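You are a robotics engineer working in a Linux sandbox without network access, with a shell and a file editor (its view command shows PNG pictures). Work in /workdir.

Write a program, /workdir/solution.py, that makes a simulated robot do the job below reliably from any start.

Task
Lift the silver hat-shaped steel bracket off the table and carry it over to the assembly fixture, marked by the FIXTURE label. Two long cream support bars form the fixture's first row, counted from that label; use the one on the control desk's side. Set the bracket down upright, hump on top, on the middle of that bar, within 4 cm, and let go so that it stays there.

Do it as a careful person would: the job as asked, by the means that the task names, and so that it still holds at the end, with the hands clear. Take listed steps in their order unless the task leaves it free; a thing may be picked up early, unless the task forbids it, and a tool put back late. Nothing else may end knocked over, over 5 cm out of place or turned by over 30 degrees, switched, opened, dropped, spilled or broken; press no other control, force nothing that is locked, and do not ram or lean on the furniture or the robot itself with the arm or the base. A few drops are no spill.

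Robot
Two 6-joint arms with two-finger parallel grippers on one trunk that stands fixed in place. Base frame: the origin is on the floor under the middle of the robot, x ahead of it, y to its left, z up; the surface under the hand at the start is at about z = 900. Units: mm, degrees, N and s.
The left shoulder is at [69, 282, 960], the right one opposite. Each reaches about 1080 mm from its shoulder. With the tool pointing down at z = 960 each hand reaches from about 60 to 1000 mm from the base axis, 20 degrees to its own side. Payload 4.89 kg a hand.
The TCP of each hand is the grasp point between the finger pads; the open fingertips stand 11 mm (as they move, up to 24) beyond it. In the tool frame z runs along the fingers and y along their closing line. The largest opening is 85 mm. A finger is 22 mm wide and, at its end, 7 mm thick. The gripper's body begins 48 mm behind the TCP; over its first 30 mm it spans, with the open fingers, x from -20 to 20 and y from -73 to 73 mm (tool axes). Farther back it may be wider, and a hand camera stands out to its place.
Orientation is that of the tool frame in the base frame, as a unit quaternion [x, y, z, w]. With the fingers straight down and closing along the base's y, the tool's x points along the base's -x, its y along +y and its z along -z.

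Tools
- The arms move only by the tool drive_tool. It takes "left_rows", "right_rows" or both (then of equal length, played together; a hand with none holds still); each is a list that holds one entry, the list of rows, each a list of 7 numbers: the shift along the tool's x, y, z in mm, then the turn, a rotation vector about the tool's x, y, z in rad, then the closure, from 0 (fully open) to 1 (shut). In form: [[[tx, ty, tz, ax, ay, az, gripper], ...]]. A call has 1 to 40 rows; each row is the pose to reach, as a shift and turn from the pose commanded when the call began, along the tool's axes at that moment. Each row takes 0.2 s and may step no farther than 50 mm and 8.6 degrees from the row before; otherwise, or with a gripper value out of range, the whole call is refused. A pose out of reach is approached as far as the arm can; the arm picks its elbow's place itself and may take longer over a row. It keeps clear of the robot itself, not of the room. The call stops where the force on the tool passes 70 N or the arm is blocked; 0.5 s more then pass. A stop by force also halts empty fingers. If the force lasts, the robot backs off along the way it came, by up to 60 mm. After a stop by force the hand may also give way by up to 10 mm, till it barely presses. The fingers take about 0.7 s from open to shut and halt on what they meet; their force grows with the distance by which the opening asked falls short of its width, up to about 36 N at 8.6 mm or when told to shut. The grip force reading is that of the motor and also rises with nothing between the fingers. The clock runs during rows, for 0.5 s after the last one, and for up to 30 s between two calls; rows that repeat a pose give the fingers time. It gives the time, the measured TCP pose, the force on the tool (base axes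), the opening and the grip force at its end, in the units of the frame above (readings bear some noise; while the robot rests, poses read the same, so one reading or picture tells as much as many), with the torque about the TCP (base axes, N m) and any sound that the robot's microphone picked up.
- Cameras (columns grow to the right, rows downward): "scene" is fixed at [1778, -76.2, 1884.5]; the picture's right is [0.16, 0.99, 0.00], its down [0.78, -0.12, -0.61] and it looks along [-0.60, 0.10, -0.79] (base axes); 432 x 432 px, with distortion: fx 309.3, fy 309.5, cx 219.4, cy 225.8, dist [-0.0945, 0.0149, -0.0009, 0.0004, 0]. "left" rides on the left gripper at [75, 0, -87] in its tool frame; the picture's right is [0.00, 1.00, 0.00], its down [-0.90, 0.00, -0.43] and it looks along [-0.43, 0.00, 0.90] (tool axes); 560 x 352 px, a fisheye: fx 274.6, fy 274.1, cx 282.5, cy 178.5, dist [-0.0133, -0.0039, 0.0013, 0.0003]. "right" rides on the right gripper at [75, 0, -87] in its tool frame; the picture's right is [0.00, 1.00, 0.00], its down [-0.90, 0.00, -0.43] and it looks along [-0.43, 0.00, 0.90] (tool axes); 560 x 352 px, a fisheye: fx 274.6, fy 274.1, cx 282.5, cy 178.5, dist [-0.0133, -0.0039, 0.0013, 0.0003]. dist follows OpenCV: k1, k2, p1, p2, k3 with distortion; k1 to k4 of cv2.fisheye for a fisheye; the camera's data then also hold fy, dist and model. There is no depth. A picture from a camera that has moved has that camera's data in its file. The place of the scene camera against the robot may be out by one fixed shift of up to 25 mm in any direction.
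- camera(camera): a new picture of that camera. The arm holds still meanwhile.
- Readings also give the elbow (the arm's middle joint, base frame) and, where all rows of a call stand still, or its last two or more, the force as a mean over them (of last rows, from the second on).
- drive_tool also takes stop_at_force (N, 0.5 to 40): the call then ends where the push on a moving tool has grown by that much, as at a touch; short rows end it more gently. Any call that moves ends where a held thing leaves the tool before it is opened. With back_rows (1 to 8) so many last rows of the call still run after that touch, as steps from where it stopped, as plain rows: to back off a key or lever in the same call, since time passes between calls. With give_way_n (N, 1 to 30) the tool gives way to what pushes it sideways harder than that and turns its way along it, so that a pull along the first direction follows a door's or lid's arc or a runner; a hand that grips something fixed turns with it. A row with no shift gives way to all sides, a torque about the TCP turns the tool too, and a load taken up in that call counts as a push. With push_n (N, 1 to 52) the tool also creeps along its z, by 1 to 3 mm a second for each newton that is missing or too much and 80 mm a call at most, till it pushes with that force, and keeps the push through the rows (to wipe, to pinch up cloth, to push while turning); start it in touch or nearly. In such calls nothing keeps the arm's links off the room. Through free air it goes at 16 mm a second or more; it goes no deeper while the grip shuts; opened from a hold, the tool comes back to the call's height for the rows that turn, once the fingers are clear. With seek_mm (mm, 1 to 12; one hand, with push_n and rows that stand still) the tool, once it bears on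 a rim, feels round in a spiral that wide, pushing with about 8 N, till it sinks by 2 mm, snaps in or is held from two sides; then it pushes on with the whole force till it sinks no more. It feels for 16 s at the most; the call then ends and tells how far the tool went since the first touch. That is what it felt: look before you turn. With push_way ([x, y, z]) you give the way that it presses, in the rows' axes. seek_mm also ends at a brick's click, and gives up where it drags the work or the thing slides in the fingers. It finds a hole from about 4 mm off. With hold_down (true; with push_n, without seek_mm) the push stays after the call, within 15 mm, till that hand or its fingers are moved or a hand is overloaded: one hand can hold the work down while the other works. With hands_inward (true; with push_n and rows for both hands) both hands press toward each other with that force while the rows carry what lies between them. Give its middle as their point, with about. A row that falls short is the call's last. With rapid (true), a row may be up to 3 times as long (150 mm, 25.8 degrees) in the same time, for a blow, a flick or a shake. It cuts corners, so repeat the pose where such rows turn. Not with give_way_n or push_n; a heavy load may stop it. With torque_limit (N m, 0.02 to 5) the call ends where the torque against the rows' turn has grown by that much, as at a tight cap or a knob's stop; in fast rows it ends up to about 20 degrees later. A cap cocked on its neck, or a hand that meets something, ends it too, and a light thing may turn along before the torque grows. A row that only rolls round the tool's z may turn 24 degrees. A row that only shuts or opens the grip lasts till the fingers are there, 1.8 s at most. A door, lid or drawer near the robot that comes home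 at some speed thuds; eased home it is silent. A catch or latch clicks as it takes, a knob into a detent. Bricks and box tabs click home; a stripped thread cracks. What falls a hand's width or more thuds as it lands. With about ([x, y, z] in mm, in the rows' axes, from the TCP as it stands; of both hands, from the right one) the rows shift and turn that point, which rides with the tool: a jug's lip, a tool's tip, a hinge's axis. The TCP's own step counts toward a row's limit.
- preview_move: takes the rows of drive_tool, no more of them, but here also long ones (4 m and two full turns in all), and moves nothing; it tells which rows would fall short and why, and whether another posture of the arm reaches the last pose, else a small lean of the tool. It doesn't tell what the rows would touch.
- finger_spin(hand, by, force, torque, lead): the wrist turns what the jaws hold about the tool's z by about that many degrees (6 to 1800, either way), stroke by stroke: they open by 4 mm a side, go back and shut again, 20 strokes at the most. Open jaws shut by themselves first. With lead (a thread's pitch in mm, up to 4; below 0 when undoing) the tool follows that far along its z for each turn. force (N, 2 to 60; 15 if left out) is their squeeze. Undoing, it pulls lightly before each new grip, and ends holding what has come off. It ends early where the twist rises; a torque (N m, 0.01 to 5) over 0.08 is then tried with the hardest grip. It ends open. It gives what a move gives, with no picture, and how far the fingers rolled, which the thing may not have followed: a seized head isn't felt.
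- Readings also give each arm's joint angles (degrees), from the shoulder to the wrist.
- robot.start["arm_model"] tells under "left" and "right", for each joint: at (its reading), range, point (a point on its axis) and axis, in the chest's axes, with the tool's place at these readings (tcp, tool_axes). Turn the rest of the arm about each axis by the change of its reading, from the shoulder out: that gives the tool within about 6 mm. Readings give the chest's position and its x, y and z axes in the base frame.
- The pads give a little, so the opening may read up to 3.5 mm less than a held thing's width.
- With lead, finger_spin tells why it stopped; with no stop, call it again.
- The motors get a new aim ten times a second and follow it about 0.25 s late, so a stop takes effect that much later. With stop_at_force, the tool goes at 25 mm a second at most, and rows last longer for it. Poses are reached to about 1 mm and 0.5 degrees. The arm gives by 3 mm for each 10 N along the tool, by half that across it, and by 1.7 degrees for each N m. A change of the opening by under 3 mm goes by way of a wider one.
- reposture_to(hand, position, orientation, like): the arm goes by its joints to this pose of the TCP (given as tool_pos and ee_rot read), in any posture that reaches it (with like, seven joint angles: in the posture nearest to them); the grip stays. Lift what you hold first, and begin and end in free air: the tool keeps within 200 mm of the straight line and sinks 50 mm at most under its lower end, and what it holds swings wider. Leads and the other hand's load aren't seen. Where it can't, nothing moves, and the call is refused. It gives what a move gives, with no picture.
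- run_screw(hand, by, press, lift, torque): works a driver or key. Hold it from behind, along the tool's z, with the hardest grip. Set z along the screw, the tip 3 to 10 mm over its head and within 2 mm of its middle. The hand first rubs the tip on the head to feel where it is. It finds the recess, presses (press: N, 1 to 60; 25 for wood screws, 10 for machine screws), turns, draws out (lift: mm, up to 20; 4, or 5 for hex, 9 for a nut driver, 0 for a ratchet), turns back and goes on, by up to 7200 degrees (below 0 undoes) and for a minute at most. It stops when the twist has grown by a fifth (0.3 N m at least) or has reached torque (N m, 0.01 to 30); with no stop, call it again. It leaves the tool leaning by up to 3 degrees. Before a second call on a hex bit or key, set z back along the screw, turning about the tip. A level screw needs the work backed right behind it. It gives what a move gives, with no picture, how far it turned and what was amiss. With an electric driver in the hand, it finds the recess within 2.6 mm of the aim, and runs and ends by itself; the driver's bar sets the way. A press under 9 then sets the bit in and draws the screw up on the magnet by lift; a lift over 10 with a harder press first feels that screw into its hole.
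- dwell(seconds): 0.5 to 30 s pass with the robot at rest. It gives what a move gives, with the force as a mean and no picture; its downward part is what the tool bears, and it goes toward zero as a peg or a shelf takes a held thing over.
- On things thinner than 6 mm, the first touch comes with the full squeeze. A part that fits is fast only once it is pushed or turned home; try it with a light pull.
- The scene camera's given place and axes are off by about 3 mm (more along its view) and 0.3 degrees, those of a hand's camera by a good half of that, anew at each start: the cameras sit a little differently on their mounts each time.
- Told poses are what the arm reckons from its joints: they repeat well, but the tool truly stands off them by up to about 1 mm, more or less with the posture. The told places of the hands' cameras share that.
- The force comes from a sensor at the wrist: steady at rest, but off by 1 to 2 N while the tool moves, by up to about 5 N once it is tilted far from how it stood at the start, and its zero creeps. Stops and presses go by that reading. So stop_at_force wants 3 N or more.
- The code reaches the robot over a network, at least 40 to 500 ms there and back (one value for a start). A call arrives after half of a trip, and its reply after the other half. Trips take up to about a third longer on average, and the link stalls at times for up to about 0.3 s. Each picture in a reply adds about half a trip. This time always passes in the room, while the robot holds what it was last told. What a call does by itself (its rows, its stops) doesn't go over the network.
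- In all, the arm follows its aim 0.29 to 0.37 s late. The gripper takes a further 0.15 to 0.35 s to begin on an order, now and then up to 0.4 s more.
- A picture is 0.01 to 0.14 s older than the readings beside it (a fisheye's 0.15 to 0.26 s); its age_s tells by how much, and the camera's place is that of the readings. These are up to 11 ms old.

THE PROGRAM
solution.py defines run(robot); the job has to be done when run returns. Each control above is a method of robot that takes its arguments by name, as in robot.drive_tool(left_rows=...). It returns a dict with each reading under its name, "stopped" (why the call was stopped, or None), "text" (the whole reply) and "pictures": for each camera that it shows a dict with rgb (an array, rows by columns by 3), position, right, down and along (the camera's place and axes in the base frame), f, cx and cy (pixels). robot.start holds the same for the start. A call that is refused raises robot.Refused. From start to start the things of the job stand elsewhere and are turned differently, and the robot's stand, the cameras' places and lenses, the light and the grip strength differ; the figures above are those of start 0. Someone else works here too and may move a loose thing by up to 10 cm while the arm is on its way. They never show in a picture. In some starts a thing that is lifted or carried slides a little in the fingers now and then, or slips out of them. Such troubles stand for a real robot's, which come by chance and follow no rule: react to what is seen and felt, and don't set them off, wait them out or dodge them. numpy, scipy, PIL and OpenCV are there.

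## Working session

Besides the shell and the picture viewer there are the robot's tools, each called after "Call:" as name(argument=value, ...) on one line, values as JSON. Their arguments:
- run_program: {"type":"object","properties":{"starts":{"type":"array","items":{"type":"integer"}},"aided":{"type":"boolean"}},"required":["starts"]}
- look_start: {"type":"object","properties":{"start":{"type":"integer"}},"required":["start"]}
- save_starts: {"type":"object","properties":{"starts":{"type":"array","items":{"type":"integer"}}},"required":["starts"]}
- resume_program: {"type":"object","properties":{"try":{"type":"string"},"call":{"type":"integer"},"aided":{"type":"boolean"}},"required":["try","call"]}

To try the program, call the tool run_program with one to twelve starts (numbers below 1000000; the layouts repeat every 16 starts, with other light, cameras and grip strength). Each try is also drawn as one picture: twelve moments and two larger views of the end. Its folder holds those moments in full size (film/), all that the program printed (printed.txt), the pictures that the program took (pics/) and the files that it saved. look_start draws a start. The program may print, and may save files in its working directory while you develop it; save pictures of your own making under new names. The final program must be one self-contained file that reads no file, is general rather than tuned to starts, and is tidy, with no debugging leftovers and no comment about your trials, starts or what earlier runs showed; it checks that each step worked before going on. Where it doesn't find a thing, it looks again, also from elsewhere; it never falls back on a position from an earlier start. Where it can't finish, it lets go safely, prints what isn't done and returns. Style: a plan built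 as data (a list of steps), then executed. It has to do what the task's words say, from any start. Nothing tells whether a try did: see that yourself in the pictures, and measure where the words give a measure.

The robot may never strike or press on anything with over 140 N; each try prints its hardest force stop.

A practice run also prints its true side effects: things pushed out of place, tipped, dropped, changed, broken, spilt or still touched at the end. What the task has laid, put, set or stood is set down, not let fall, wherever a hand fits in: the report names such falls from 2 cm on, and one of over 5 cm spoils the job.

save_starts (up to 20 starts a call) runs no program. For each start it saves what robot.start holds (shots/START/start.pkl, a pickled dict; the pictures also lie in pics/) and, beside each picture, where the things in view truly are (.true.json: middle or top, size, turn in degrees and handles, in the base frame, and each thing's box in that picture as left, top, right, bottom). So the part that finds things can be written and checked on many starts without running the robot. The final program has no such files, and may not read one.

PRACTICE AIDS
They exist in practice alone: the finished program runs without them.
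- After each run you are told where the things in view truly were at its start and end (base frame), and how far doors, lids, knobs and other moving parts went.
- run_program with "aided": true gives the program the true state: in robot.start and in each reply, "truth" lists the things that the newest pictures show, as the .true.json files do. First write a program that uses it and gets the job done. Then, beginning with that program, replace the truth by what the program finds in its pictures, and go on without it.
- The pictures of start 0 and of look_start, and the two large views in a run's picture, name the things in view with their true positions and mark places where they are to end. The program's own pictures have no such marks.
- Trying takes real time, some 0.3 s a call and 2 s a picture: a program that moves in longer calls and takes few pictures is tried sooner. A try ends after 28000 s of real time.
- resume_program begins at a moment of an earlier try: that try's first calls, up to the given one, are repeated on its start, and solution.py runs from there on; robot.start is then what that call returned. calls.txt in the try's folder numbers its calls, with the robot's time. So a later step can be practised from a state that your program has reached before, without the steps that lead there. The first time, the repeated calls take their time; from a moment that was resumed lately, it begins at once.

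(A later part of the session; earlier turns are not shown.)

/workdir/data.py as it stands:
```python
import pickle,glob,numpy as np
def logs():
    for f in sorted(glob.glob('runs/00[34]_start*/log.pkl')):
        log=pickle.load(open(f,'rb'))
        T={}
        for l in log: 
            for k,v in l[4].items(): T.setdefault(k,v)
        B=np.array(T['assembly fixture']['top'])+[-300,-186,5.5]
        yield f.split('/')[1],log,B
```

```bash
cd /workdir && cat src/g_job.py; cat build.py harness.py dev.py
```

```text
# ---------------------------------------------------------------- the job

# Pairs of poses (left, right) from which both hands survey the station; each round adds two pairs.
SURVEYS = (
    ((tool_down((560, 220, 1240), 0, 20), tool_down((560, -160, 1240), 0, 20)),
     (tool_down((300, 220, 1220)), tool_down((300, -200, 1220)))),
    ((tool_down((500, 280, 1300), 0, 15), tool_down((500, -80, 1300), 0, 15)),
     (tool_down((400, 150, 1220)), tool_down((380, -280, 1220)))),
)
RIGHT_PARK = tool_down((570, -300, 1570), 0, 60)
# Where the left hand looks when it searches the whole table, in the station's frame.
SWEEPS = (((-420, 200), (-420, -40), (-260, 60)), ((-340, -180), (-470, 80), (-330, 240)))
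SURE, FAINT, SILVER = 0.4, 0.2, 0.7


class Job:
    """What is known so far, and the steps that change it."""

    def __init__(self, robot):
        self.robot = robot
        self.hand, self.idle = Arm(robot, "left"), Arm(robot, "right")
        self.station = self.bar = self.bracket = self.move = self.last_place = None
        self.survey = []
        self.holding = False

    # ---- helpers

    def way_to(self, goal):
        balls = hand_balls(max(self.hand.gap, OPEN * (1.0 - self.hand.closure)))
        return self.station.route(self.hand.pose, goal, balls, 20.0)

    def look_at(self, place, yaw, height=220.0):
        """A picture of the place from a clear and reachable pose at this yaw, or None."""
        inward = (self.hand.base - place) * (1, 1, 0)
        for nearer in (0.0, 50.0, 100.0, 150.0):
            tool = tool_down((*place[:2], TABLE + height), yaw)
            tool = tool.moved(45.0 * tool.R[:, 0] + nearer * inward / np.linalg.norm(inward))
            if self.station.rise(tool, hand_balls(OPEN), 20.0) <= 0.0 and self.hand.reaches(legs := self.way_to(tool)):
                self.hand.move(legs)
                return self.hand.look()
        return None

    def look_from(self, stations):
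        views = [self.look_at(*where) for where in stations]
        return [view for view in views if view is not None]

    def silver_among(self, sightings):
        """The sightings of the silver bracket; a clear one of the black bracket becomes a thing to keep off."""
        silver = []
        for sighting in strongest_apart(sightings, HAT.overlap):
            if sighting.shade > SILVER or sighting.pose.R[2, 2] < 0.9:
                silver.append(sighting)
            elif sighting.score > SURE and abs(sighting.pose.p[2] - TABLE - Hat.HEIGHT / 2.0) < 5.0:
                self.station.keep_off("black bracket", sighting.pose.of(HAT.corners))
        return silver

    def on_table(self, views, grid, rests):
        allowed = self.station.room(grid.points(TABLE), "black bracket") > 5.0
        return resting_brackets(views, grid, rests, TABLE, allowed)

    def likely_places(self):
        """Where the bracket was last, then whatever looks like it in wide views of the table."""
        if self.last_place is not None:
            yield self.last_place
        grid = Grid(self.station.frame.of((-330, 30, 0)), (240, 420))
        for sweep in (None, *SWEEPS):
            if sweep is None:
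                views, self.survey = self.survey, []
            else:
                views = self.look_from((self.station.frame.of((x, y, 0)), 0, 270.0) for x, y in sweep)
            if views:
                sightings = self.silver_among(self.on_table(views, grid, ["upright"] if sweep is None else RESTS))
                yield from (s.pose.p for s in sightings[:3] if s.score > FAINT)

    def inspect(self, place):
        """The silver bracket near the place, as seen from three sides, or None."""
        yaws = sorted((45, -30, -105), key=lambda yaw: yaw * np.sign(heading(self.hand.pose.R) + 30.0), reverse=True)
        views = self.look_from((place, yaw) for yaw in yaws)
        if not views:
            return None
        sightings = self.on_table(views, Grid(place, 190), RESTS)
        if np.linalg.norm((place - self.bar.p)[:2]) < 150.0:
            sightings += resting_brackets(views, Grid(self.bar.p, 110), RESTS, self.bar.p[2])
        silver = self.silver_among(sightings)
        return silver[0].pose if silver and silver[0].score > SURE else None

    def follow_bracket(self, leeway):
        """Look again; the bracket must still be where it was."""
        level = abs(self.bracket.R[2]).max() > 0.999
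        sighting = sight_bracket([self.hand.look()], self.bracket, (2, 2, 1.5, 0, 0, 1.5) if level else (2, 2, 1.5, 1, 1, 1.5))
        if sighting.score < 0.3 or np.linalg.norm((sighting.pose.p - self.bracket.p)[:2]) > leeway:
            raise Setback("the bracket is no longer where it was")
        self.bracket = Pose(np.append(sighting.pose.p[:2], self.bracket.p[2]), sighting.pose.R)

    def check_hold(self):
        if abs(self.hand.gap - self.move.grasp.width) > 5.0:
            raise Setback("the bracket is not held as it should be")

    def loaded_balls(self):
        return hand_balls(self.hand.gap, self.move.grasp.pose.inverse())

    # ---- steps

    def find_fixture(self):
        views = []
        for pairs in SURVEYS:
            for left, right in pairs:
                move_together(self.robot, {self.hand: left, self.idle: right})
                views += [self.hand.look(), self.idle.look()]
            self.station, self.survey = find_station(views), views[-2:]
            if self.station:
                return
        raise Setback("the label, the first row of bars and the desk were not all seen")

    def park_right_hand(self):
        self.idle.move([[RIGHT_PARK]])

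    def measure_bar(self):
        place = self.station.frame.of((0, 0, BAR_HEIGHT))
        views = self.look_from(((place + (-30, 0, 0), 0), (place + (-30, 20, 0), -90)))
        guess = Pose(place, self.station.frame.R @ turn("z", 90))
        bar, score = BAR_TOP.fit(views, guess, (2.5, 2.5, 1.5, 3, 0, 0))
        if score < 0.5 or angle_between(bar.R[:, 2], UP) > 10.0:
            raise Setback("the bar does not show clearly from near by")
        self.bar = bar
        self.station.frame = self.station.frame.moved((bar.p - place) * (1, 1, 0))

    def find_bracket(self):
        self.hand.want_gap(OPEN)
        for place in self.likely_places():
            self.bracket = self.inspect(place)
            if self.bracket:
                self.last_place = self.bracket.p
                return
        raise Setback("the silver bracket was not seen")

    def reach_bracket(self):
        for self.move in possible_moves(self.station, self.bracket, self.bar)[:30]:
            tool = self.bracket @ self.move.grasp.pose
            self.hand.want_gap(self.move.grasp.opening)
            legs = self.way_to(tool.back(HOVER))
            if self.hand.reaches([*legs, [tool]]):
                break
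        else:
            raise Setback("the hand has no room to take the bracket where it lies")
        self.hand.move(legs)
        self.follow_bracket(9.0)
        self.hand.move([[(self.bracket @ self.move.grasp.pose).back(36.0)]], 20.0)
        self.follow_bracket(5.0)
        if self.hand.feel(tool := self.bracket @ self.move.grasp.pose, 5.0) and np.linalg.norm(tool.p - self.hand.pose.p) > 6.0:
            raise Setback("the fingers met something beside the bracket")
        self.follow_bracket(5.0)

    def grip(self):
        self.hand.set_gap(0.0)
        self.holding = True
        self.check_hold()

    def lift(self):
        self.hand.move([[self.hand.pose.moved(CARRY_MARGIN * UP)]])
        self.check_hold()

    def carry(self):
        over_goal = self.move.goal.moved(LAST_STRETCH * self.move.normal)
        self.hand.move(self.station.carrying_route(self.hand.pose, over_goal, self.loaded_balls(), CARRY_MARGIN))
        self.check_hold()

    def set_down(self):
        if not self.hand.feel(self.move.goal.moved(-14.0 * self.move.normal), 4.0):
            raise Setback("nothing took the bracket's weight")
        self.check_hold()

    def let_go(self):
        self.hand.set_gap(self.move.grasp.opening)
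        self.holding = False
        self.last_place = (self.move.goal @ self.move.grasp.pose.inverse()).p
        if self.hand.gap < self.move.grasp.width + 5.0:
            raise Setback("the fingers did not open")
        self.hand.move([[self.hand.pose.back(45.0)]], 25.0)

    def check_result(self):
        if not self.move.onto_bar:
            raise Setback("the bracket was first laid on open table")
        views = [self.hand.look()]
        self.hand.want_gap(OPEN)
        views += self.look_from([(self.bar.p + (-30, 0, 0), -45)])
        sighting = sight_bracket(views, self.bar @ RESTS["upright"], FREE_SPREAD)
        seat = self.bar.inverse() @ sighting.pose
        along, across, _ = seat.p
        if sighting.score < SURE or abs(along) > 20.0 or abs(across) > 8.0 or seat.R[2, 2] < 0.98 or abs(seat.R[0, 0]) < 0.94:
            raise Setback("the bracket does not sit on the middle of the bar")
        print(f"The bracket stands upright on the bar, {np.hypot(along, across):.0f} mm from its middle.")

    def withdraw(self):
        self.hand.move(self.way_to(tool_down(self.station.frame.of((-260, 130, 280)), -45)))

    # ---- after a setback

    def free_hand(self):
        """Bring the hand back to a safe state: empty, and off the work."""
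        if self.holding:
            self.hand.wait(0.6)
            if self.hand.gap > 8.0:
                self.put_aside()
            self.last_place = self.hand.pose.of((0.0, 0.0, 15.0))
            self.holding = False
        if self.station and self.hand.pose.p[2] < TABLE + 160.0:
            self.hand.move([[self.hand.pose.back(45.0)]], 25.0)

    def put_aside(self):
        """Lower what the fingers hold onto open table, by touch, and open them."""
        over_spot = Pose(self.station.open_spot() + 90.0 * UP, self.hand.pose.R)
        self.hand.move(self.station.carrying_route(self.hand.pose, over_spot, self.loaded_balls(), 2.0 * CARRY_MARGIN))
        self.hand.feel(over_spot.moved(-70.0 * UP), 4.0)
        self.hand.set_gap(OPEN)


Step = namedtuple("Step", "name act on_setback")
FIND_FIXTURE, FIND_BRACKET, WITHDRAW = "find the fixture", "find the silver bracket", "take the hand clear"
PLAN = [
    Step(FIND_FIXTURE, Job.find_fixture, FIND_FIXTURE),
    Step("park the right hand", Job.park_right_hand, FIND_FIXTURE),
    Step("measure the bar on the desk's side", Job.measure_bar, FIND_FIXTURE),
    Step(FIND_BRACKET, Job.find_bracket, FIND_BRACKET),
    Step("reach for the bracket", Job.reach_bracket, FIND_BRACKET),
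    Step("grip the bracket", Job.grip, FIND_BRACKET),
    Step("lift the bracket", Job.lift, FIND_BRACKET),
    Step("carry the bracket", Job.carry, FIND_BRACKET),
    Step("set the bracket down", Job.set_down, FIND_BRACKET),
    Step("let go", Job.let_go, FIND_BRACKET),
    Step("check that it stays on the middle of the bar", Job.check_result, FIND_BRACKET),
    Step(WITHDRAW, Job.withdraw, WITHDRAW),
]
PATIENCE = {FIND_FIXTURE: 2, FIND_BRACKET: 20, WITHDRAW: 1}


def attempt(robot, act, job):
    """Run one action; the reason why it failed, or None."""
    try:
        act(job)
    except (Setback, robot.Refused) as reason:
        return str(reason)
    return None


def run(robot):
    job, patience = Job(robot), dict(PATIENCE)
    names = [step.name for step in PLAN]
    index = 0
    while index < len(PLAN):
        step = PLAN[index]
        reason = attempt(robot, step.act, job)
        if reason is None:
            index += 1
            continue
        print(f"{step.name}: {reason}")
        for _ in range(3):
            if attempt(robot, Job.free_hand, job) is None:
                break
        index = names.index(step.on_setback)
        patience[step.on_setback] -= 1
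        if patience[step.on_setback] < 0:
            if job.station:
                attempt(robot, Job.withdraw, job)
            print("Not done: " + "; ".join(names[index:]) + ".")
            return
    print("Done.")
import glob,sys
s=''.join(open(f).read() for f in sorted(glob.glob('/workdir/src/*.py')))
if len(sys.argv)>1: s+=open('/workdir/harness.py').read().replace('@OPTS@',sys.argv[1])
open('/workdir/solution.py','w').write(s)


# ======== practice harness (not part of the final program)
import pickle, time as _time
HARNESS = @OPTS@
_run = run
class _Spy:
    def __init__(self, robot):
        self.r = robot; self.start = robot.start; self.Refused = robot.Refused; self.T = {}; self.log = []; self.clock = 0
        self.full = open('full.txt', 'w'); self.step = ''; self.job = None; self.drops = 0; self.upd(robot.start)
        self.rng = np.random.default_rng(int(abs(robot.start['left_tool_pos'][0] * 10 + robot.start['pictures']['left']['rgb'].sum())) + HARNESS.get('seed', 0))
    def upd(self, r):
        for t in r.get('truth', []): self.T[t['name']] = t
        self.clock = r.get('clock', self.clock); return r
    def b(self):
        t = self.T.get('silver hat bracket'); return '' if not t else f"B {t['centre']} {t['yaw']} {t['tilt']}"
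    def say(self, *a): print(*a, file=self.full, flush=True)
    def show(self, what, r):
        self.say(r['clock'], self.step[:12], what, r['left_tool_pos'], 'gap', r['left_finger_gap'], 'F', r['left_wrist_force'], 'J', [round(j) for j in r['left_joint angles']], (r['stopped'] or '')[:70], r.get('heard') or '', self.b())
        if r['stopped'] and ('blocked' in r['stopped'] or ('force' in r['stopped'] and 'asked' not in r['stopped'])): print('!!', self.clock, r['stopped'][:120])
    def drive_tool(self, **k):
        if self.step.startswith('carry') and self.drops < HARNESS.get('drops', 0) and self.job.move.onto_bar:
            self.drops += 1; rows = k['left_rows'][0]; lo, hi = HARNESS.get('where', (0, 1))
            at = len(rows) - 1 - int(self.rng.integers(lo, hi + 1))
            for row in rows[max(at, 0):]: row[6] = 0.42
            k['left_rows'] = [rows[:max(at, 0) + 3]]
            r = self.upd(self.r.drive_tool(**k)); self.show('TESTDROP', r)
            r = self.upd(self.r.drive_tool(left_rows=[[[0, 0, 0, 0, 0, 0, 0.42]] * 2 + [[0, 0, -15, 0, 0, 0, 0.42], [0, 0, -30, 0, 0, 0, 1.0]]])); r['stopped'] = 'test drop'; return r
        r = self.upd(self.r.drive_tool(**k)); self.show('n%d' % len((k.get('left_rows') or k['right_rows'])[0]) + ('g' if 'stop_at_force' in k else ''), r); return r
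    def dwell(self, **k): r = self.upd(self.r.dwell(**k)); self.show('dwell', r); return r
    def preview_move(self, **k):
        r = self.r.preview_move(**k)
        if 'would fall short' in r['text']: self.say('   preview', r['text'][:150])
        return r
    def camera(self, camera):
        r = self.upd(self.r.camera(camera=camera)); arm = self.job.hand if camera == 'left' else self.job.idle
        self.log.append(dict(step=self.step, pic=r['pictures'][camera], tool=tuple(arm.pose), gap=arm.gap, truth=dict(self.T), clock=self.clock, bar=self.job.bar and tuple(self.job.bar)))
        self.say('   pic', len(self.log) - 1, self.b()); return r
def run(robot):
    global attempt, sight_bracket
    spy = _Spy(robot); plain = attempt; names = {s.act: s.name for s in PLAN}
    def attempt(rb, act, job):
        spy.job = job; spy.step = names.get(act, 'free hand'); t0 = _time.process_time()
        reason = plain(rb, act, job); spy.say('==', spy.step, '->', reason, 'cpu %.1f' % (_time.process_time() - t0))
        if act is Job.find_bracket and reason is None:
            p = job.bracket; line = f'found {np.round(p.p).astype(int)} rel {np.round(p.p - job.bar.p)[:2].astype(int)} yaw {p.yaw:.0f} tilt {angle_between(p.R[:, 2], UP):.0f} | {spy.b()}'; spy.say(line)
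            if HARNESS.get('loud'): print(line)
        if act is Job.reach_bracket and job.move: spy.say('move', job.move.onto_bar, np.round(job.move.grasp.pose.p), np.round(job.move.grasp.pose.R[:, 2], 2), job.move.grasp[1:], np.round(job.move.goal.p), np.round(job.move.goal.R[:, 2], 2))
        return reason
    silver = Job.silver_among
    def silver_among(job, sightings):
        spy.say('   seen', ' | '.join(f'{np.round(s.pose.p).astype(int)} t{angle_between(s.pose.R[:, 2], UP):.0f} {s.score:.2f}/{s.shade:.2f}' for s in strongest_apart(sightings, HAT.overlap)[:4])); return silver(job, sightings)
    Job.silver_among = silver_among
    follow = Job.follow_bracket
    def follow_bracket(job, leeway):
        global sight_bracket
        keep = sight_bracket
        def sight_bracket(v, g, sp):
            s = keep(v, g, sp); spy.say('   follow', np.round(s.pose.p, 1), 'shift', np.round(s.pose.p - g.p, 1), '%.2f/%.2f' % (s.score, s.shade)); return s
        try: follow(job, leeway)
        finally: sight_bracket = keep
    Job.follow_bracket = follow_bracket
    for k, v in HARNESS.get('patience', {}).items(): PATIENCE[k] = v
    try: _run(spy)
    finally: pickle.dump(spy.log, open('views.pkl', 'wb'))
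import sys,time,glob,pickle
for f in sorted(glob.glob('/workdir/src/*.py')): exec(compile(open(f).read(),f,'exec'))
from data import logs
from dump import sheet
def mkpic(pic,gap):
    ax=np.array([pic['right'],pic['down'],pic['along']])
    C=np.array([[0,1,0],[-.9,0,-.4329],[-.4329,0,.9]]); C/=np.linalg.norm(C,axis=1)[:,None]
    R=ax.T@C; p=np.array(pic['position'])-R@[75,0,-87]
    return View(pic,Pose(p,R),gap)
def mk(l):
    return mkpic(l[2],{'fix':85,'survey':85,'bar':85,'high':85,'mid':66.4,'low':66.4,'at':66.4,'open':66.4,'placed':66.4}.get(l[0],43.7))
def draw(v,pose,col=(255,0,0),o=None,shape=None):
    shape=shape or HAT
    o=np.ascontiguousarray(v.picture['rgb'].copy()) if o is None else o
    px=v.project(pose.of(shape.points[shape.seen_from(pose.inverse().of(v.eye))]))
    for p in px: cv2.circle(o,(int(round(p[0])),int(round(p[1]))),0,col,-1)
    return o
```

```bash
cd /workdir && cp solution.py old_stress_solution.py && python build.py "dict(loud=1)" && python -c "import solution" && echo ok
```

```text
ok
```

Call:
run_program(starts=[2,0], aided=true)

```text
start 2: the program ran to its end; ended at 69 s after 55 calls; force stops 0; side effects: none; picture: runs/010_start2/film.png
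truly, at the start (base frame, mm): silver hat bracket middle [401.0, -93.0, 911.0], turned -91.0 degrees; assembly fixture top [1020.0, 80.0, 970.0], turned -90.0 degrees; front right clamp arm middle [720.0, -283.0, 1136.0], turned to 115.0 degrees (shut 0.0, open 115.0); main switch middle [575.0, -390.0, 988.0], turned to 90.0 degrees (shut 0.0, open 90.0); fixture clamp switch middle [483.0, -390.0, 988.0], turned to 0.0 degrees (shut 0.0, open 90.0); far clamp switch middle [575.0, -490.0, 988.0], turned to 90.0 degrees (shut 0.0, open 90.0); gun test button middle [483.0, -490.0, 983.0], slid to -0.0 (shut 0.0, open 4.0); emergency stop button middle [575.0, -590.0, 1001.0], slid to 0.0 (shut 0.0, open 8.0); reset button middle [483.0, -590.0, 983.0], slid to -0.0 (shut 0.0, open 4.0); air valve lever middle [530.0, -691.0, 1069.0], turned to 90.0 degrees (shut 0.0, open 90.0); black hat bracket middle [369.0, -220.0, 911.0], turned -90.0 degrees; sponge middle [850.0, -420.0, 916.0]; degreaser bottle middle [820.0, -660.0, 1035.0], turned 110.0 degrees
truly, at the end (base frame, mm): silver hat bracket middle [720.0, -104.0, 987.0], turned -89.0 degrees; assembly fixture top [1020.0, 80.0, 970.0], turned -90.0 degrees; black hat bracket middle [369.0, -220.0, 911.0], turned -90.0 degrees; front right clamp arm middle [720.0, -283.0, 1136.0], turned to 115.0 degrees (shut 0.0, open 115.0)
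truly, parts that move: front right clamp arm turns from 0 (shut) to 115 (open) degrees: 115 at the start, 115 to 115 on the way, 115 at the end; main switch turns from 0 (shut) to 90 (open) degrees: 90 at the start, 90 to 90 on the way, 90 at the end; fixture clamp switch turns from 0 (shut) to 90 (open) degrees: 0 at the start, 0 to 0 on the way, 0 at the end; far clamp switch turns from 0 (shut) to 90 (open) degrees: 90 at the start, 90 to 90 on the way, 90 at the end; gun test button slides from 0 (shut) to 4 (open) mm: -0 at the start, -0 to -0 on the way, -0 at the end; emergency stop button slides from 0 (shut) to 8 (open) mm: 0 at the start, 0 to 0 on the way, 0 at the end; reset button slides from 0 (shut) to 4 (open) mm: -0 at the start, -0 to -0 on the way, -0 at the end; air valve lever turns from 0 (shut) to 90 (open) degrees: 90 at the start, 90 to 90 on the way, 90 at the end
found [400 -94 908] rel [-320   11] yaw 90 tilt 0 | B [401.0, -93.0, 911.0] -91.0 0
reach for the bracket: the bracket is no longer where it was
found [462 -14 905] rel [-258   91] yaw 93 tilt 0 | B [461.0, -14.0, 911.0] -87.0 0
The bracket stands upright on the bar, 2 mm from its middle.
Done.

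start 0: the program ran to its end; ended at 80 s after 56 calls; force stops 0; side effects: none; picture: runs/010_start0/film.png
truly, at the start (base frame, mm): silver hat bracket middle [400.0, 250.0, 911.0], turned 5.0 degrees; assembly fixture top [1070.0, 180.0, 970.0], turned -90.0 degrees; fixture clamp switch middle [533.0, -290.0, 988.0], turned to 0.0 degrees (shut 0.0, open 90.0); black hat bracket middle [360.0, -37.0, 911.0], turned -90.0 degrees; main switch middle [625.0, -290.0, 988.0], turned to 90.0 degrees (shut 0.0, open 90.0); front right clamp arm middle [770.0, -182.0, 1136.0], turned to 115.0 degrees (shut 0.0, open 115.0); gun test button middle [533.0, -390.0, 983.0], slid to -0.0 (shut 0.0, open 4.0); far clamp switch middle [625.0, -390.0, 988.0], turned to 90.0 degrees (shut 0.0, open 90.0); front left clamp arm middle [770.0, 542.0, 1136.0], turned to 115.0 degrees (shut 0.0, open 115.0); reset button middle [533.0, -490.0, 983.0], slid to -0.0 (shut 0.0, open 4.0); emergency stop button middle [625.0, -490.0, 1001.0], slid to 0.0 (shut 0.0, open 8.0)
truly, at the end (base frame, mm): silver hat bracket middle [769.0, -5.0, 987.0], turned -90.0 degrees; assembly fixture top [1070.0, 180.0, 970.0], turned -90.0 degrees; black hat bracket middle [360.0, -37.0, 911.0], turned -90.0 degrees; front right clamp arm middle [770.0, -182.0, 1136.0], turned to 115.0 degrees (shut 0.0, open 115.0)
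truly, parts that move: fixture clamp switch turns from 0 (shut) to 90 (open) degrees: 0 at the start, 0 to 0 on the way, 0 at the end; main switch turns from 0 (shut) to 90 (open) degrees: 90 at the start, 90 to 90 on the way, 90 at the end; front right clamp arm turns from 0 (shut) to 115 (open) degrees: 115 at the start, 115 to 115 on the way, 115 at the end; gun test button slides from 0 (shut) to 4 (open) mm: -0 at the start, -0 to -0 on the way, -0 at the end; far clamp switch turns from 0 (shut) to 90 (open) degrees: 90 at the start, 90 to 90 on the way, 90 at the end; front left clamp arm turns from 0 (shut) to 115 (open) degrees: 115 at the start, 115 to 115 on the way, 115 at the end; reset button slides from 0 (shut) to 4 (open) mm: -0 at the start, -0 to -0 on the way, -0 at the end; emergency stop button slides from 0 (shut) to 8 (open) mm: 0 at the start, 0 to 0 on the way, 0 at the end
found [400 249 911] rel [-369  255] yaw 5 tilt 0 | B [400.0, 250.0, 911.0] 5.0 0
reach for the bracket: the bracket is no longer where it was
found [470 245 910] rel [-299  251] yaw 13 tilt 0 | B [471.0, 246.0, 911.0] 12.0 0
The bracket stands upright on the bar, 1 mm from its middle.
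Done.
```

View /workdir/runs/010_start2/film.png

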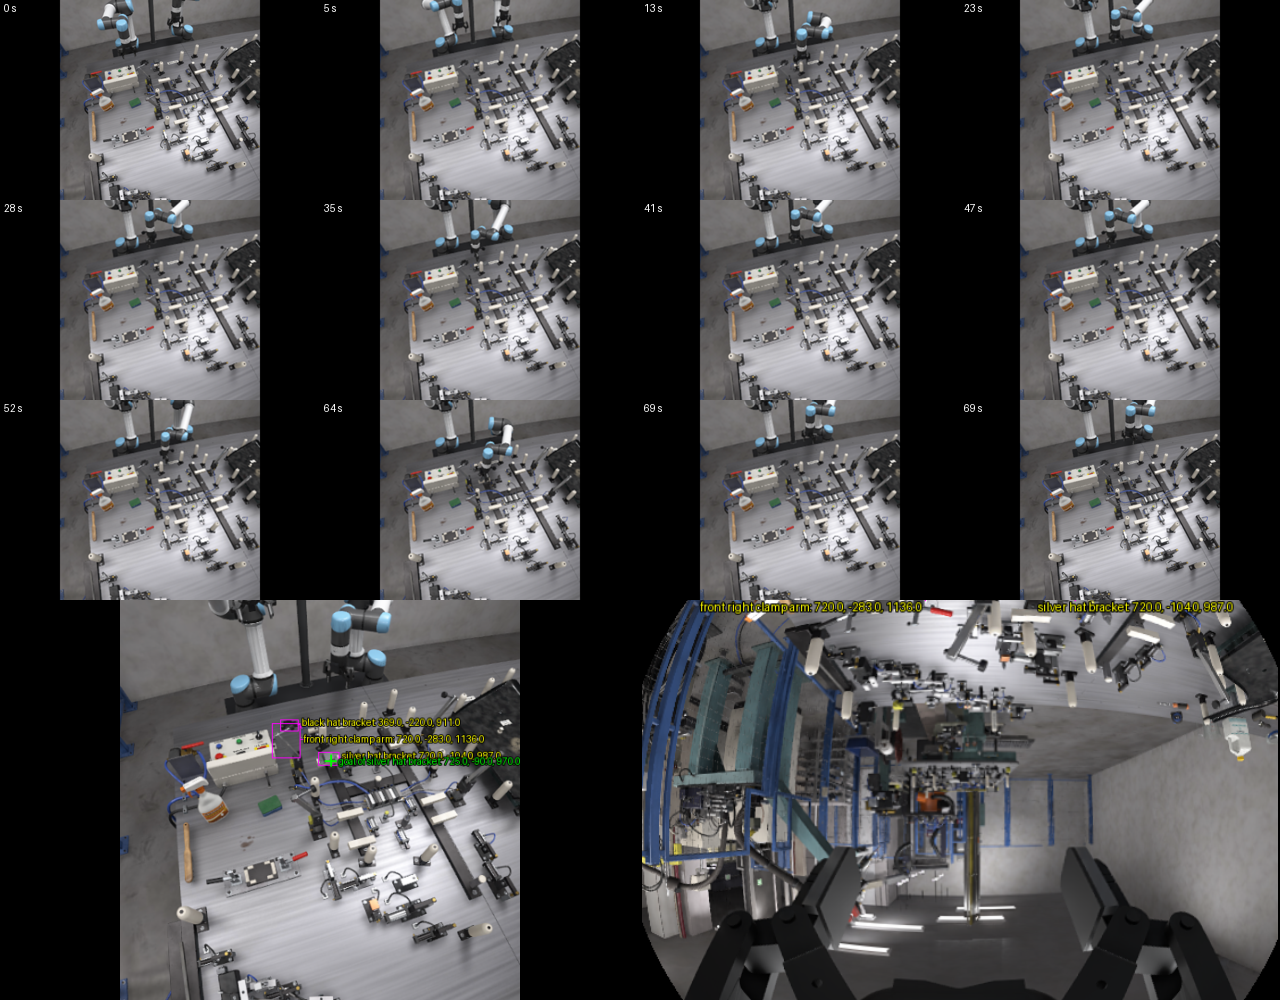

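```bash
cd /workdir && cat runs/010_start2/full.txt | cut -c1-220
```

```text
2.5 find the fix n5 [559.8, 219.4, 1240.1] gap 85.3 F [0.7, 0.8, -0.3] J [9, -6, 0, 88, 103, 93, 8]   B [401.0, -93.0, 911.0] -91.0 0
   pic 0 B [401.0, -93.0, 911.0] -91.0 0
   pic 1 B [401.0, -93.0, 911.0] -91.0 0
5.5 find the fix n6 [300.4, 219.9, 1220.8] gap 85.3 F [-0.3, 0.2, -0.7] J [14, -26, 0, 98, 72, 90, 14]   B [401.0, -93.0, 911.0] -91.0 0
   pic 2 B [401.0, -93.0, 911.0] -91.0 0
   pic 3 B [401.0, -93.0, 911.0] -91.0 0
== find the fixture -> None cpu 1.5
9.8 park the rig n10 [300.2, 219.9, 1220.9] gap 85.3 F [-0.5, 0.4, -0.8] J [14, -26, 0, 98, 72, 90, 14]   B [401.0, -93.0, 911.0] -91.0 0
== park the right hand -> None cpu 0.0
12.9 measure the  n11 [647.3, -105.2, 1120.6] gap 85.3 F [-0.1, 0.5, -0.7] J [32, 44, 0, 31, 75, 90, 32]   B [401.0, -93.0, 911.0] -91.0 0
   pic 4 B [401.0, -93.0, 911.0] -91.0 0
17.0 measure the  n12 [689.8, -39.9, 1121.0] gap 85.3 F [-0.2, 0.0, -0.2] J [26, 42, 0, 35, 78, 90, -64]   B [401.0, -93.0, 911.0] -91.0 0
   pic 5 B [401.0, -93.0, 911.0] -91.0 0
== measure the bar on the desk's side -> None cpu 0.1
   seen [ 368 -221  910] t0 0.57/0.24 | [400 -94 911] t0 0.48/1.02 | [194 246 911] t0 0.20/0.92 | [437 311 909] t0 0.18/0.85
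20.2 find the sil n7 [411.0, -50.4, 1120.4] gap 85.3 F [0.4, -0.2, -0.4] J [40, 11, 0, 81, 92, 90, -65]   B [401.0, -93.0, 911.0] -91.0 0
   pic 6 B [401.0, -93.0, 911.0] -91.0 0
23.1 find the sil n10 [362.1, -71.1, 1120.2] gap 85.3 F [-0.2, 0.3, -0.3] J [45, 9, 0, 83, 93, 90, 15]   B [401.0, -93.0, 911.0] -91.0 0
   pic 7 B [401.0, -93.0, 911.0] -91.0 0
25.9 find the sil n10 [368.2, -125.4, 1119.4] gap 85.3 F [-0.3, -0.6, 0.2] J [48, 16, 0, 74, 90, 90, 93]   B [401.0, -93.0, 911.0] -91.0 0
   pic 8 B [401.0, -93.0, 911.0] -91.0 0
   seen [ 368 -222  907] t0 0.48/0.20 | [400 -94 908] t0 0.46/1.02 | [544 -96 923] t90 0.15/0.66 | [ 412 -221  912] t0 0.10/0.91
== find the silver bracket -> None cpu 3.1
found [400 -94 908] rel [-320   11] yaw 90 tilt 0 | B [401.0, -93.0, 911.0] -91.0 0
32.3 reach for th n17 [400.2, -93.5, 1021.0] gap 66.2 F [-0.8, -0.2, 0.2] J [44, 17, 0, 88, 106, 90, -46]   B [401.0, -93.0, 911.0] -91.0 0
   pic 9 B [401.0, -93.0, 911.0] -91.0 0
   follow [400.1 -91.9 908.2] shift [0.6 1.8 0.7] 0.81/1.05
34.8 reach for th n3 [400.1, -91.3, 960.2] gap 66.2 F [-0.6, -0.5, 0.2] J [44, 19, 0, 95, 114, 90, -47]   B [461.0, -14.0, 911.0] -87.0 0
   pic 10 B [461.0, -14.0, 911.0] -87.0 0
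   follow [ 403.5 -101.   911.7] shift [ 3.4 -9.1  4.2] 0.06/1.02
== reach for the bracket -> the bracket is no longer where it was cpu 0.2
move True [ 0.  0. 18.] [-0.  0. -1.] (44.0, 66.0, np.float64(2.9772663198042215)) [ 720. -102. 1002.] [ 0.   -0.09 -1.  ]
36.2 free hand n2 [399.8, -91.5, 1005.4] gap 66.2 F [-0.2, 0.2, 0.1] J [44, 17, 0, 90, 108, 90, -47]   B [461.0, -14.0, 911.0] -87.0 0
== free hand -> None cpu 0.0
37.8 find the sil n4 [411.3, -50.9, 1120.4] gap 85.3 F [-0.1, -0.2, 0.2] J [40, 11, 0, 81, 92, 90, -65]   B [461.0, -14.0, 911.0] -87.0 0
   pic 11 B [461.0, -14.0, 911.0] -87.0 0
41.5 find the sil n10 [360.6, -71.2, 1119.6] gap 85.3 F [0.1, 0.3, 0.5] J [45, 10, 0, 83, 92, 90, 15]   B [461.0, -14.0, 911.0] -87.0 0
   pic 12 B [461.0, -14.0, 911.0] -87.0 0
44.3 find the sil n10 [368.6, -125.2, 1120.3] gap 85.3 F [-0.9, -0.1, 0.3] J [48, 16, 0, 74, 90, 90, 93]   B [461.0, -14.0, 911.0] -87.0 0
   pic 13 B [461.0, -14.0, 911.0] -87.0 0
   seen [ 369 -223  905] t0 0.48/0.20 | [462 -14 905] t0 0.47/0.95 | [545 -95 921] t90 0.15/0.63 | [ 413 -223  911] t0 0.12/0.94
== find the silver bracket -> None cpu 2.2
found [462 -14 905] rel [-258   91] yaw 93 tilt 0 | B [461.0, -14.0, 911.0] -87.0 0
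50.8 reach for th n17 [462.1, -13.7, 1020.5] gap 66.2 F [-0.6, -0.5, 0.1] J [34, 13, 0, 93, 107, 90, -53]   B [461.0, -14.0, 911.0] -87.0 0
   pic 14 B [461.0, -14.0, 911.0] -87.0 0
   follow [459.5 -13.2 908.9] shift [-2.6  0.7  4. ] 0.69/1.02
52.3 reach for th n3 [459.8, -13.3, 961.4] gap 66.2 F [-0.4, -0.2, 0.0] J [34, 16, 0, 99, 115, 90, -53]   B [461.0, -14.0, 911.0] -87.0 0
   pic 15 B [461.0, -14.0, 911.0] -87.0 0
   follow [459.5 -13.9 909.5] shift [-0.  -0.7  4.7] 0.66/0.95
54.9 reach for th n9g [459.6, -13.8, 925.7] gap 66.2 F [-0.4, 0.5, 0.3] J [34, 18, 0, 102, 120, 90, -52]   B [461.0, -14.0, 911.0] -87.0 0
   pic 16 B [461.0, -14.0, 911.0] -87.0 0
   follow [459.7 -14.6 908.9] shift [ 0.2 -0.7  4. ] 0.63/0.92
== reach for the bracket -> None cpu 0.3
move True [ 0.  0. 21.] [-0.  0. -1.] (44.0, 66.0, np.float64(5.641825413198922)) [ 720. -102. 1005.] [ 0.   -0.09 -1.  ]
57.0 grip the bra n3 [459.7, -13.7, 925.9] gap 43.6 F [-0.7, 0.0, 0.2] J [34, 18, 0, 102, 120, 90, -52]   B [460.0, -14.0, 911.0] -86.0 0
== grip the bracket -> None cpu 0.0
57.9 lift the bra n1 [459.4, -13.6, 947.5] gap 43.6 F [-0.5, 0.3, -1.3] J [34, 17, 0, 100, 117, 90, -52]   B [460.0, -14.0, 932.0] -86.0 0
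== lift the bracket -> None cpu 0.0
60.8 carry the br n11 [719.4, -101.3, 1016.8] gap 43.6 F [-0.5, -0.1, -1.0] J [28, 50, 0, 37, 89, 86, -62]   B [719.0, -103.0, 1002.0] -90.0 5
== carry the bracket -> None cpu 0.0
62.5 set the brac n7g [720.1, -102.5, 1002.0] gap 43.6 F [-0.5, -0.4, -0.3] J [28, 50, 0, 39, 91, 86, -62] stopped in row 6 (left hand): the force on the tool changed by as much  B [720.0, -104.0, 987.0] -90.0 5
== set the bracket down -> None cpu 0.0
64.2 let go n3 [720.1, -102.5, 1002.0] gap 65.9 F [-0.1, -0.1, 0.6] J [28, 50, 0, 39, 91, 86, -62]   B [720.0, -104.0, 987.0] -89.0 4
65.4 let go n2 [720.0, -98.5, 1047.1] gap 65.9 F [-0.2, 0.0, -0.2] J [28, 50, 0, 32, 84, 86, -62]   B [720.0, -104.0, 987.0] -89.0 4
== let go -> None cpu 0.0
   pic 17 B [720.0, -104.0, 987.0] -89.0 4
67.5 check that i n6 [657.5, -73.0, 1120.1] gap 85.0 F [-0.3, 0.5, -0.1] J [30, 41, 0, 37, 78, 90, -16]   B [720.0, -104.0, 987.0] -89.0 4
   pic 18 B [720.0, -104.0, 987.0] -89.0 4
== check that it stays on the middle of the bar -> None cpu 0.2
69.4 take the han n5 [458.6, 23.7, 1179.1] gap 85.0 F [-0.5, -0.5, -0.3] J [31, 7, 0, 77, 85, 90, -14]   B [720.0, -104.0, 987.0] -89.0 4
== take the hand clear -> None cpu 0.0
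```

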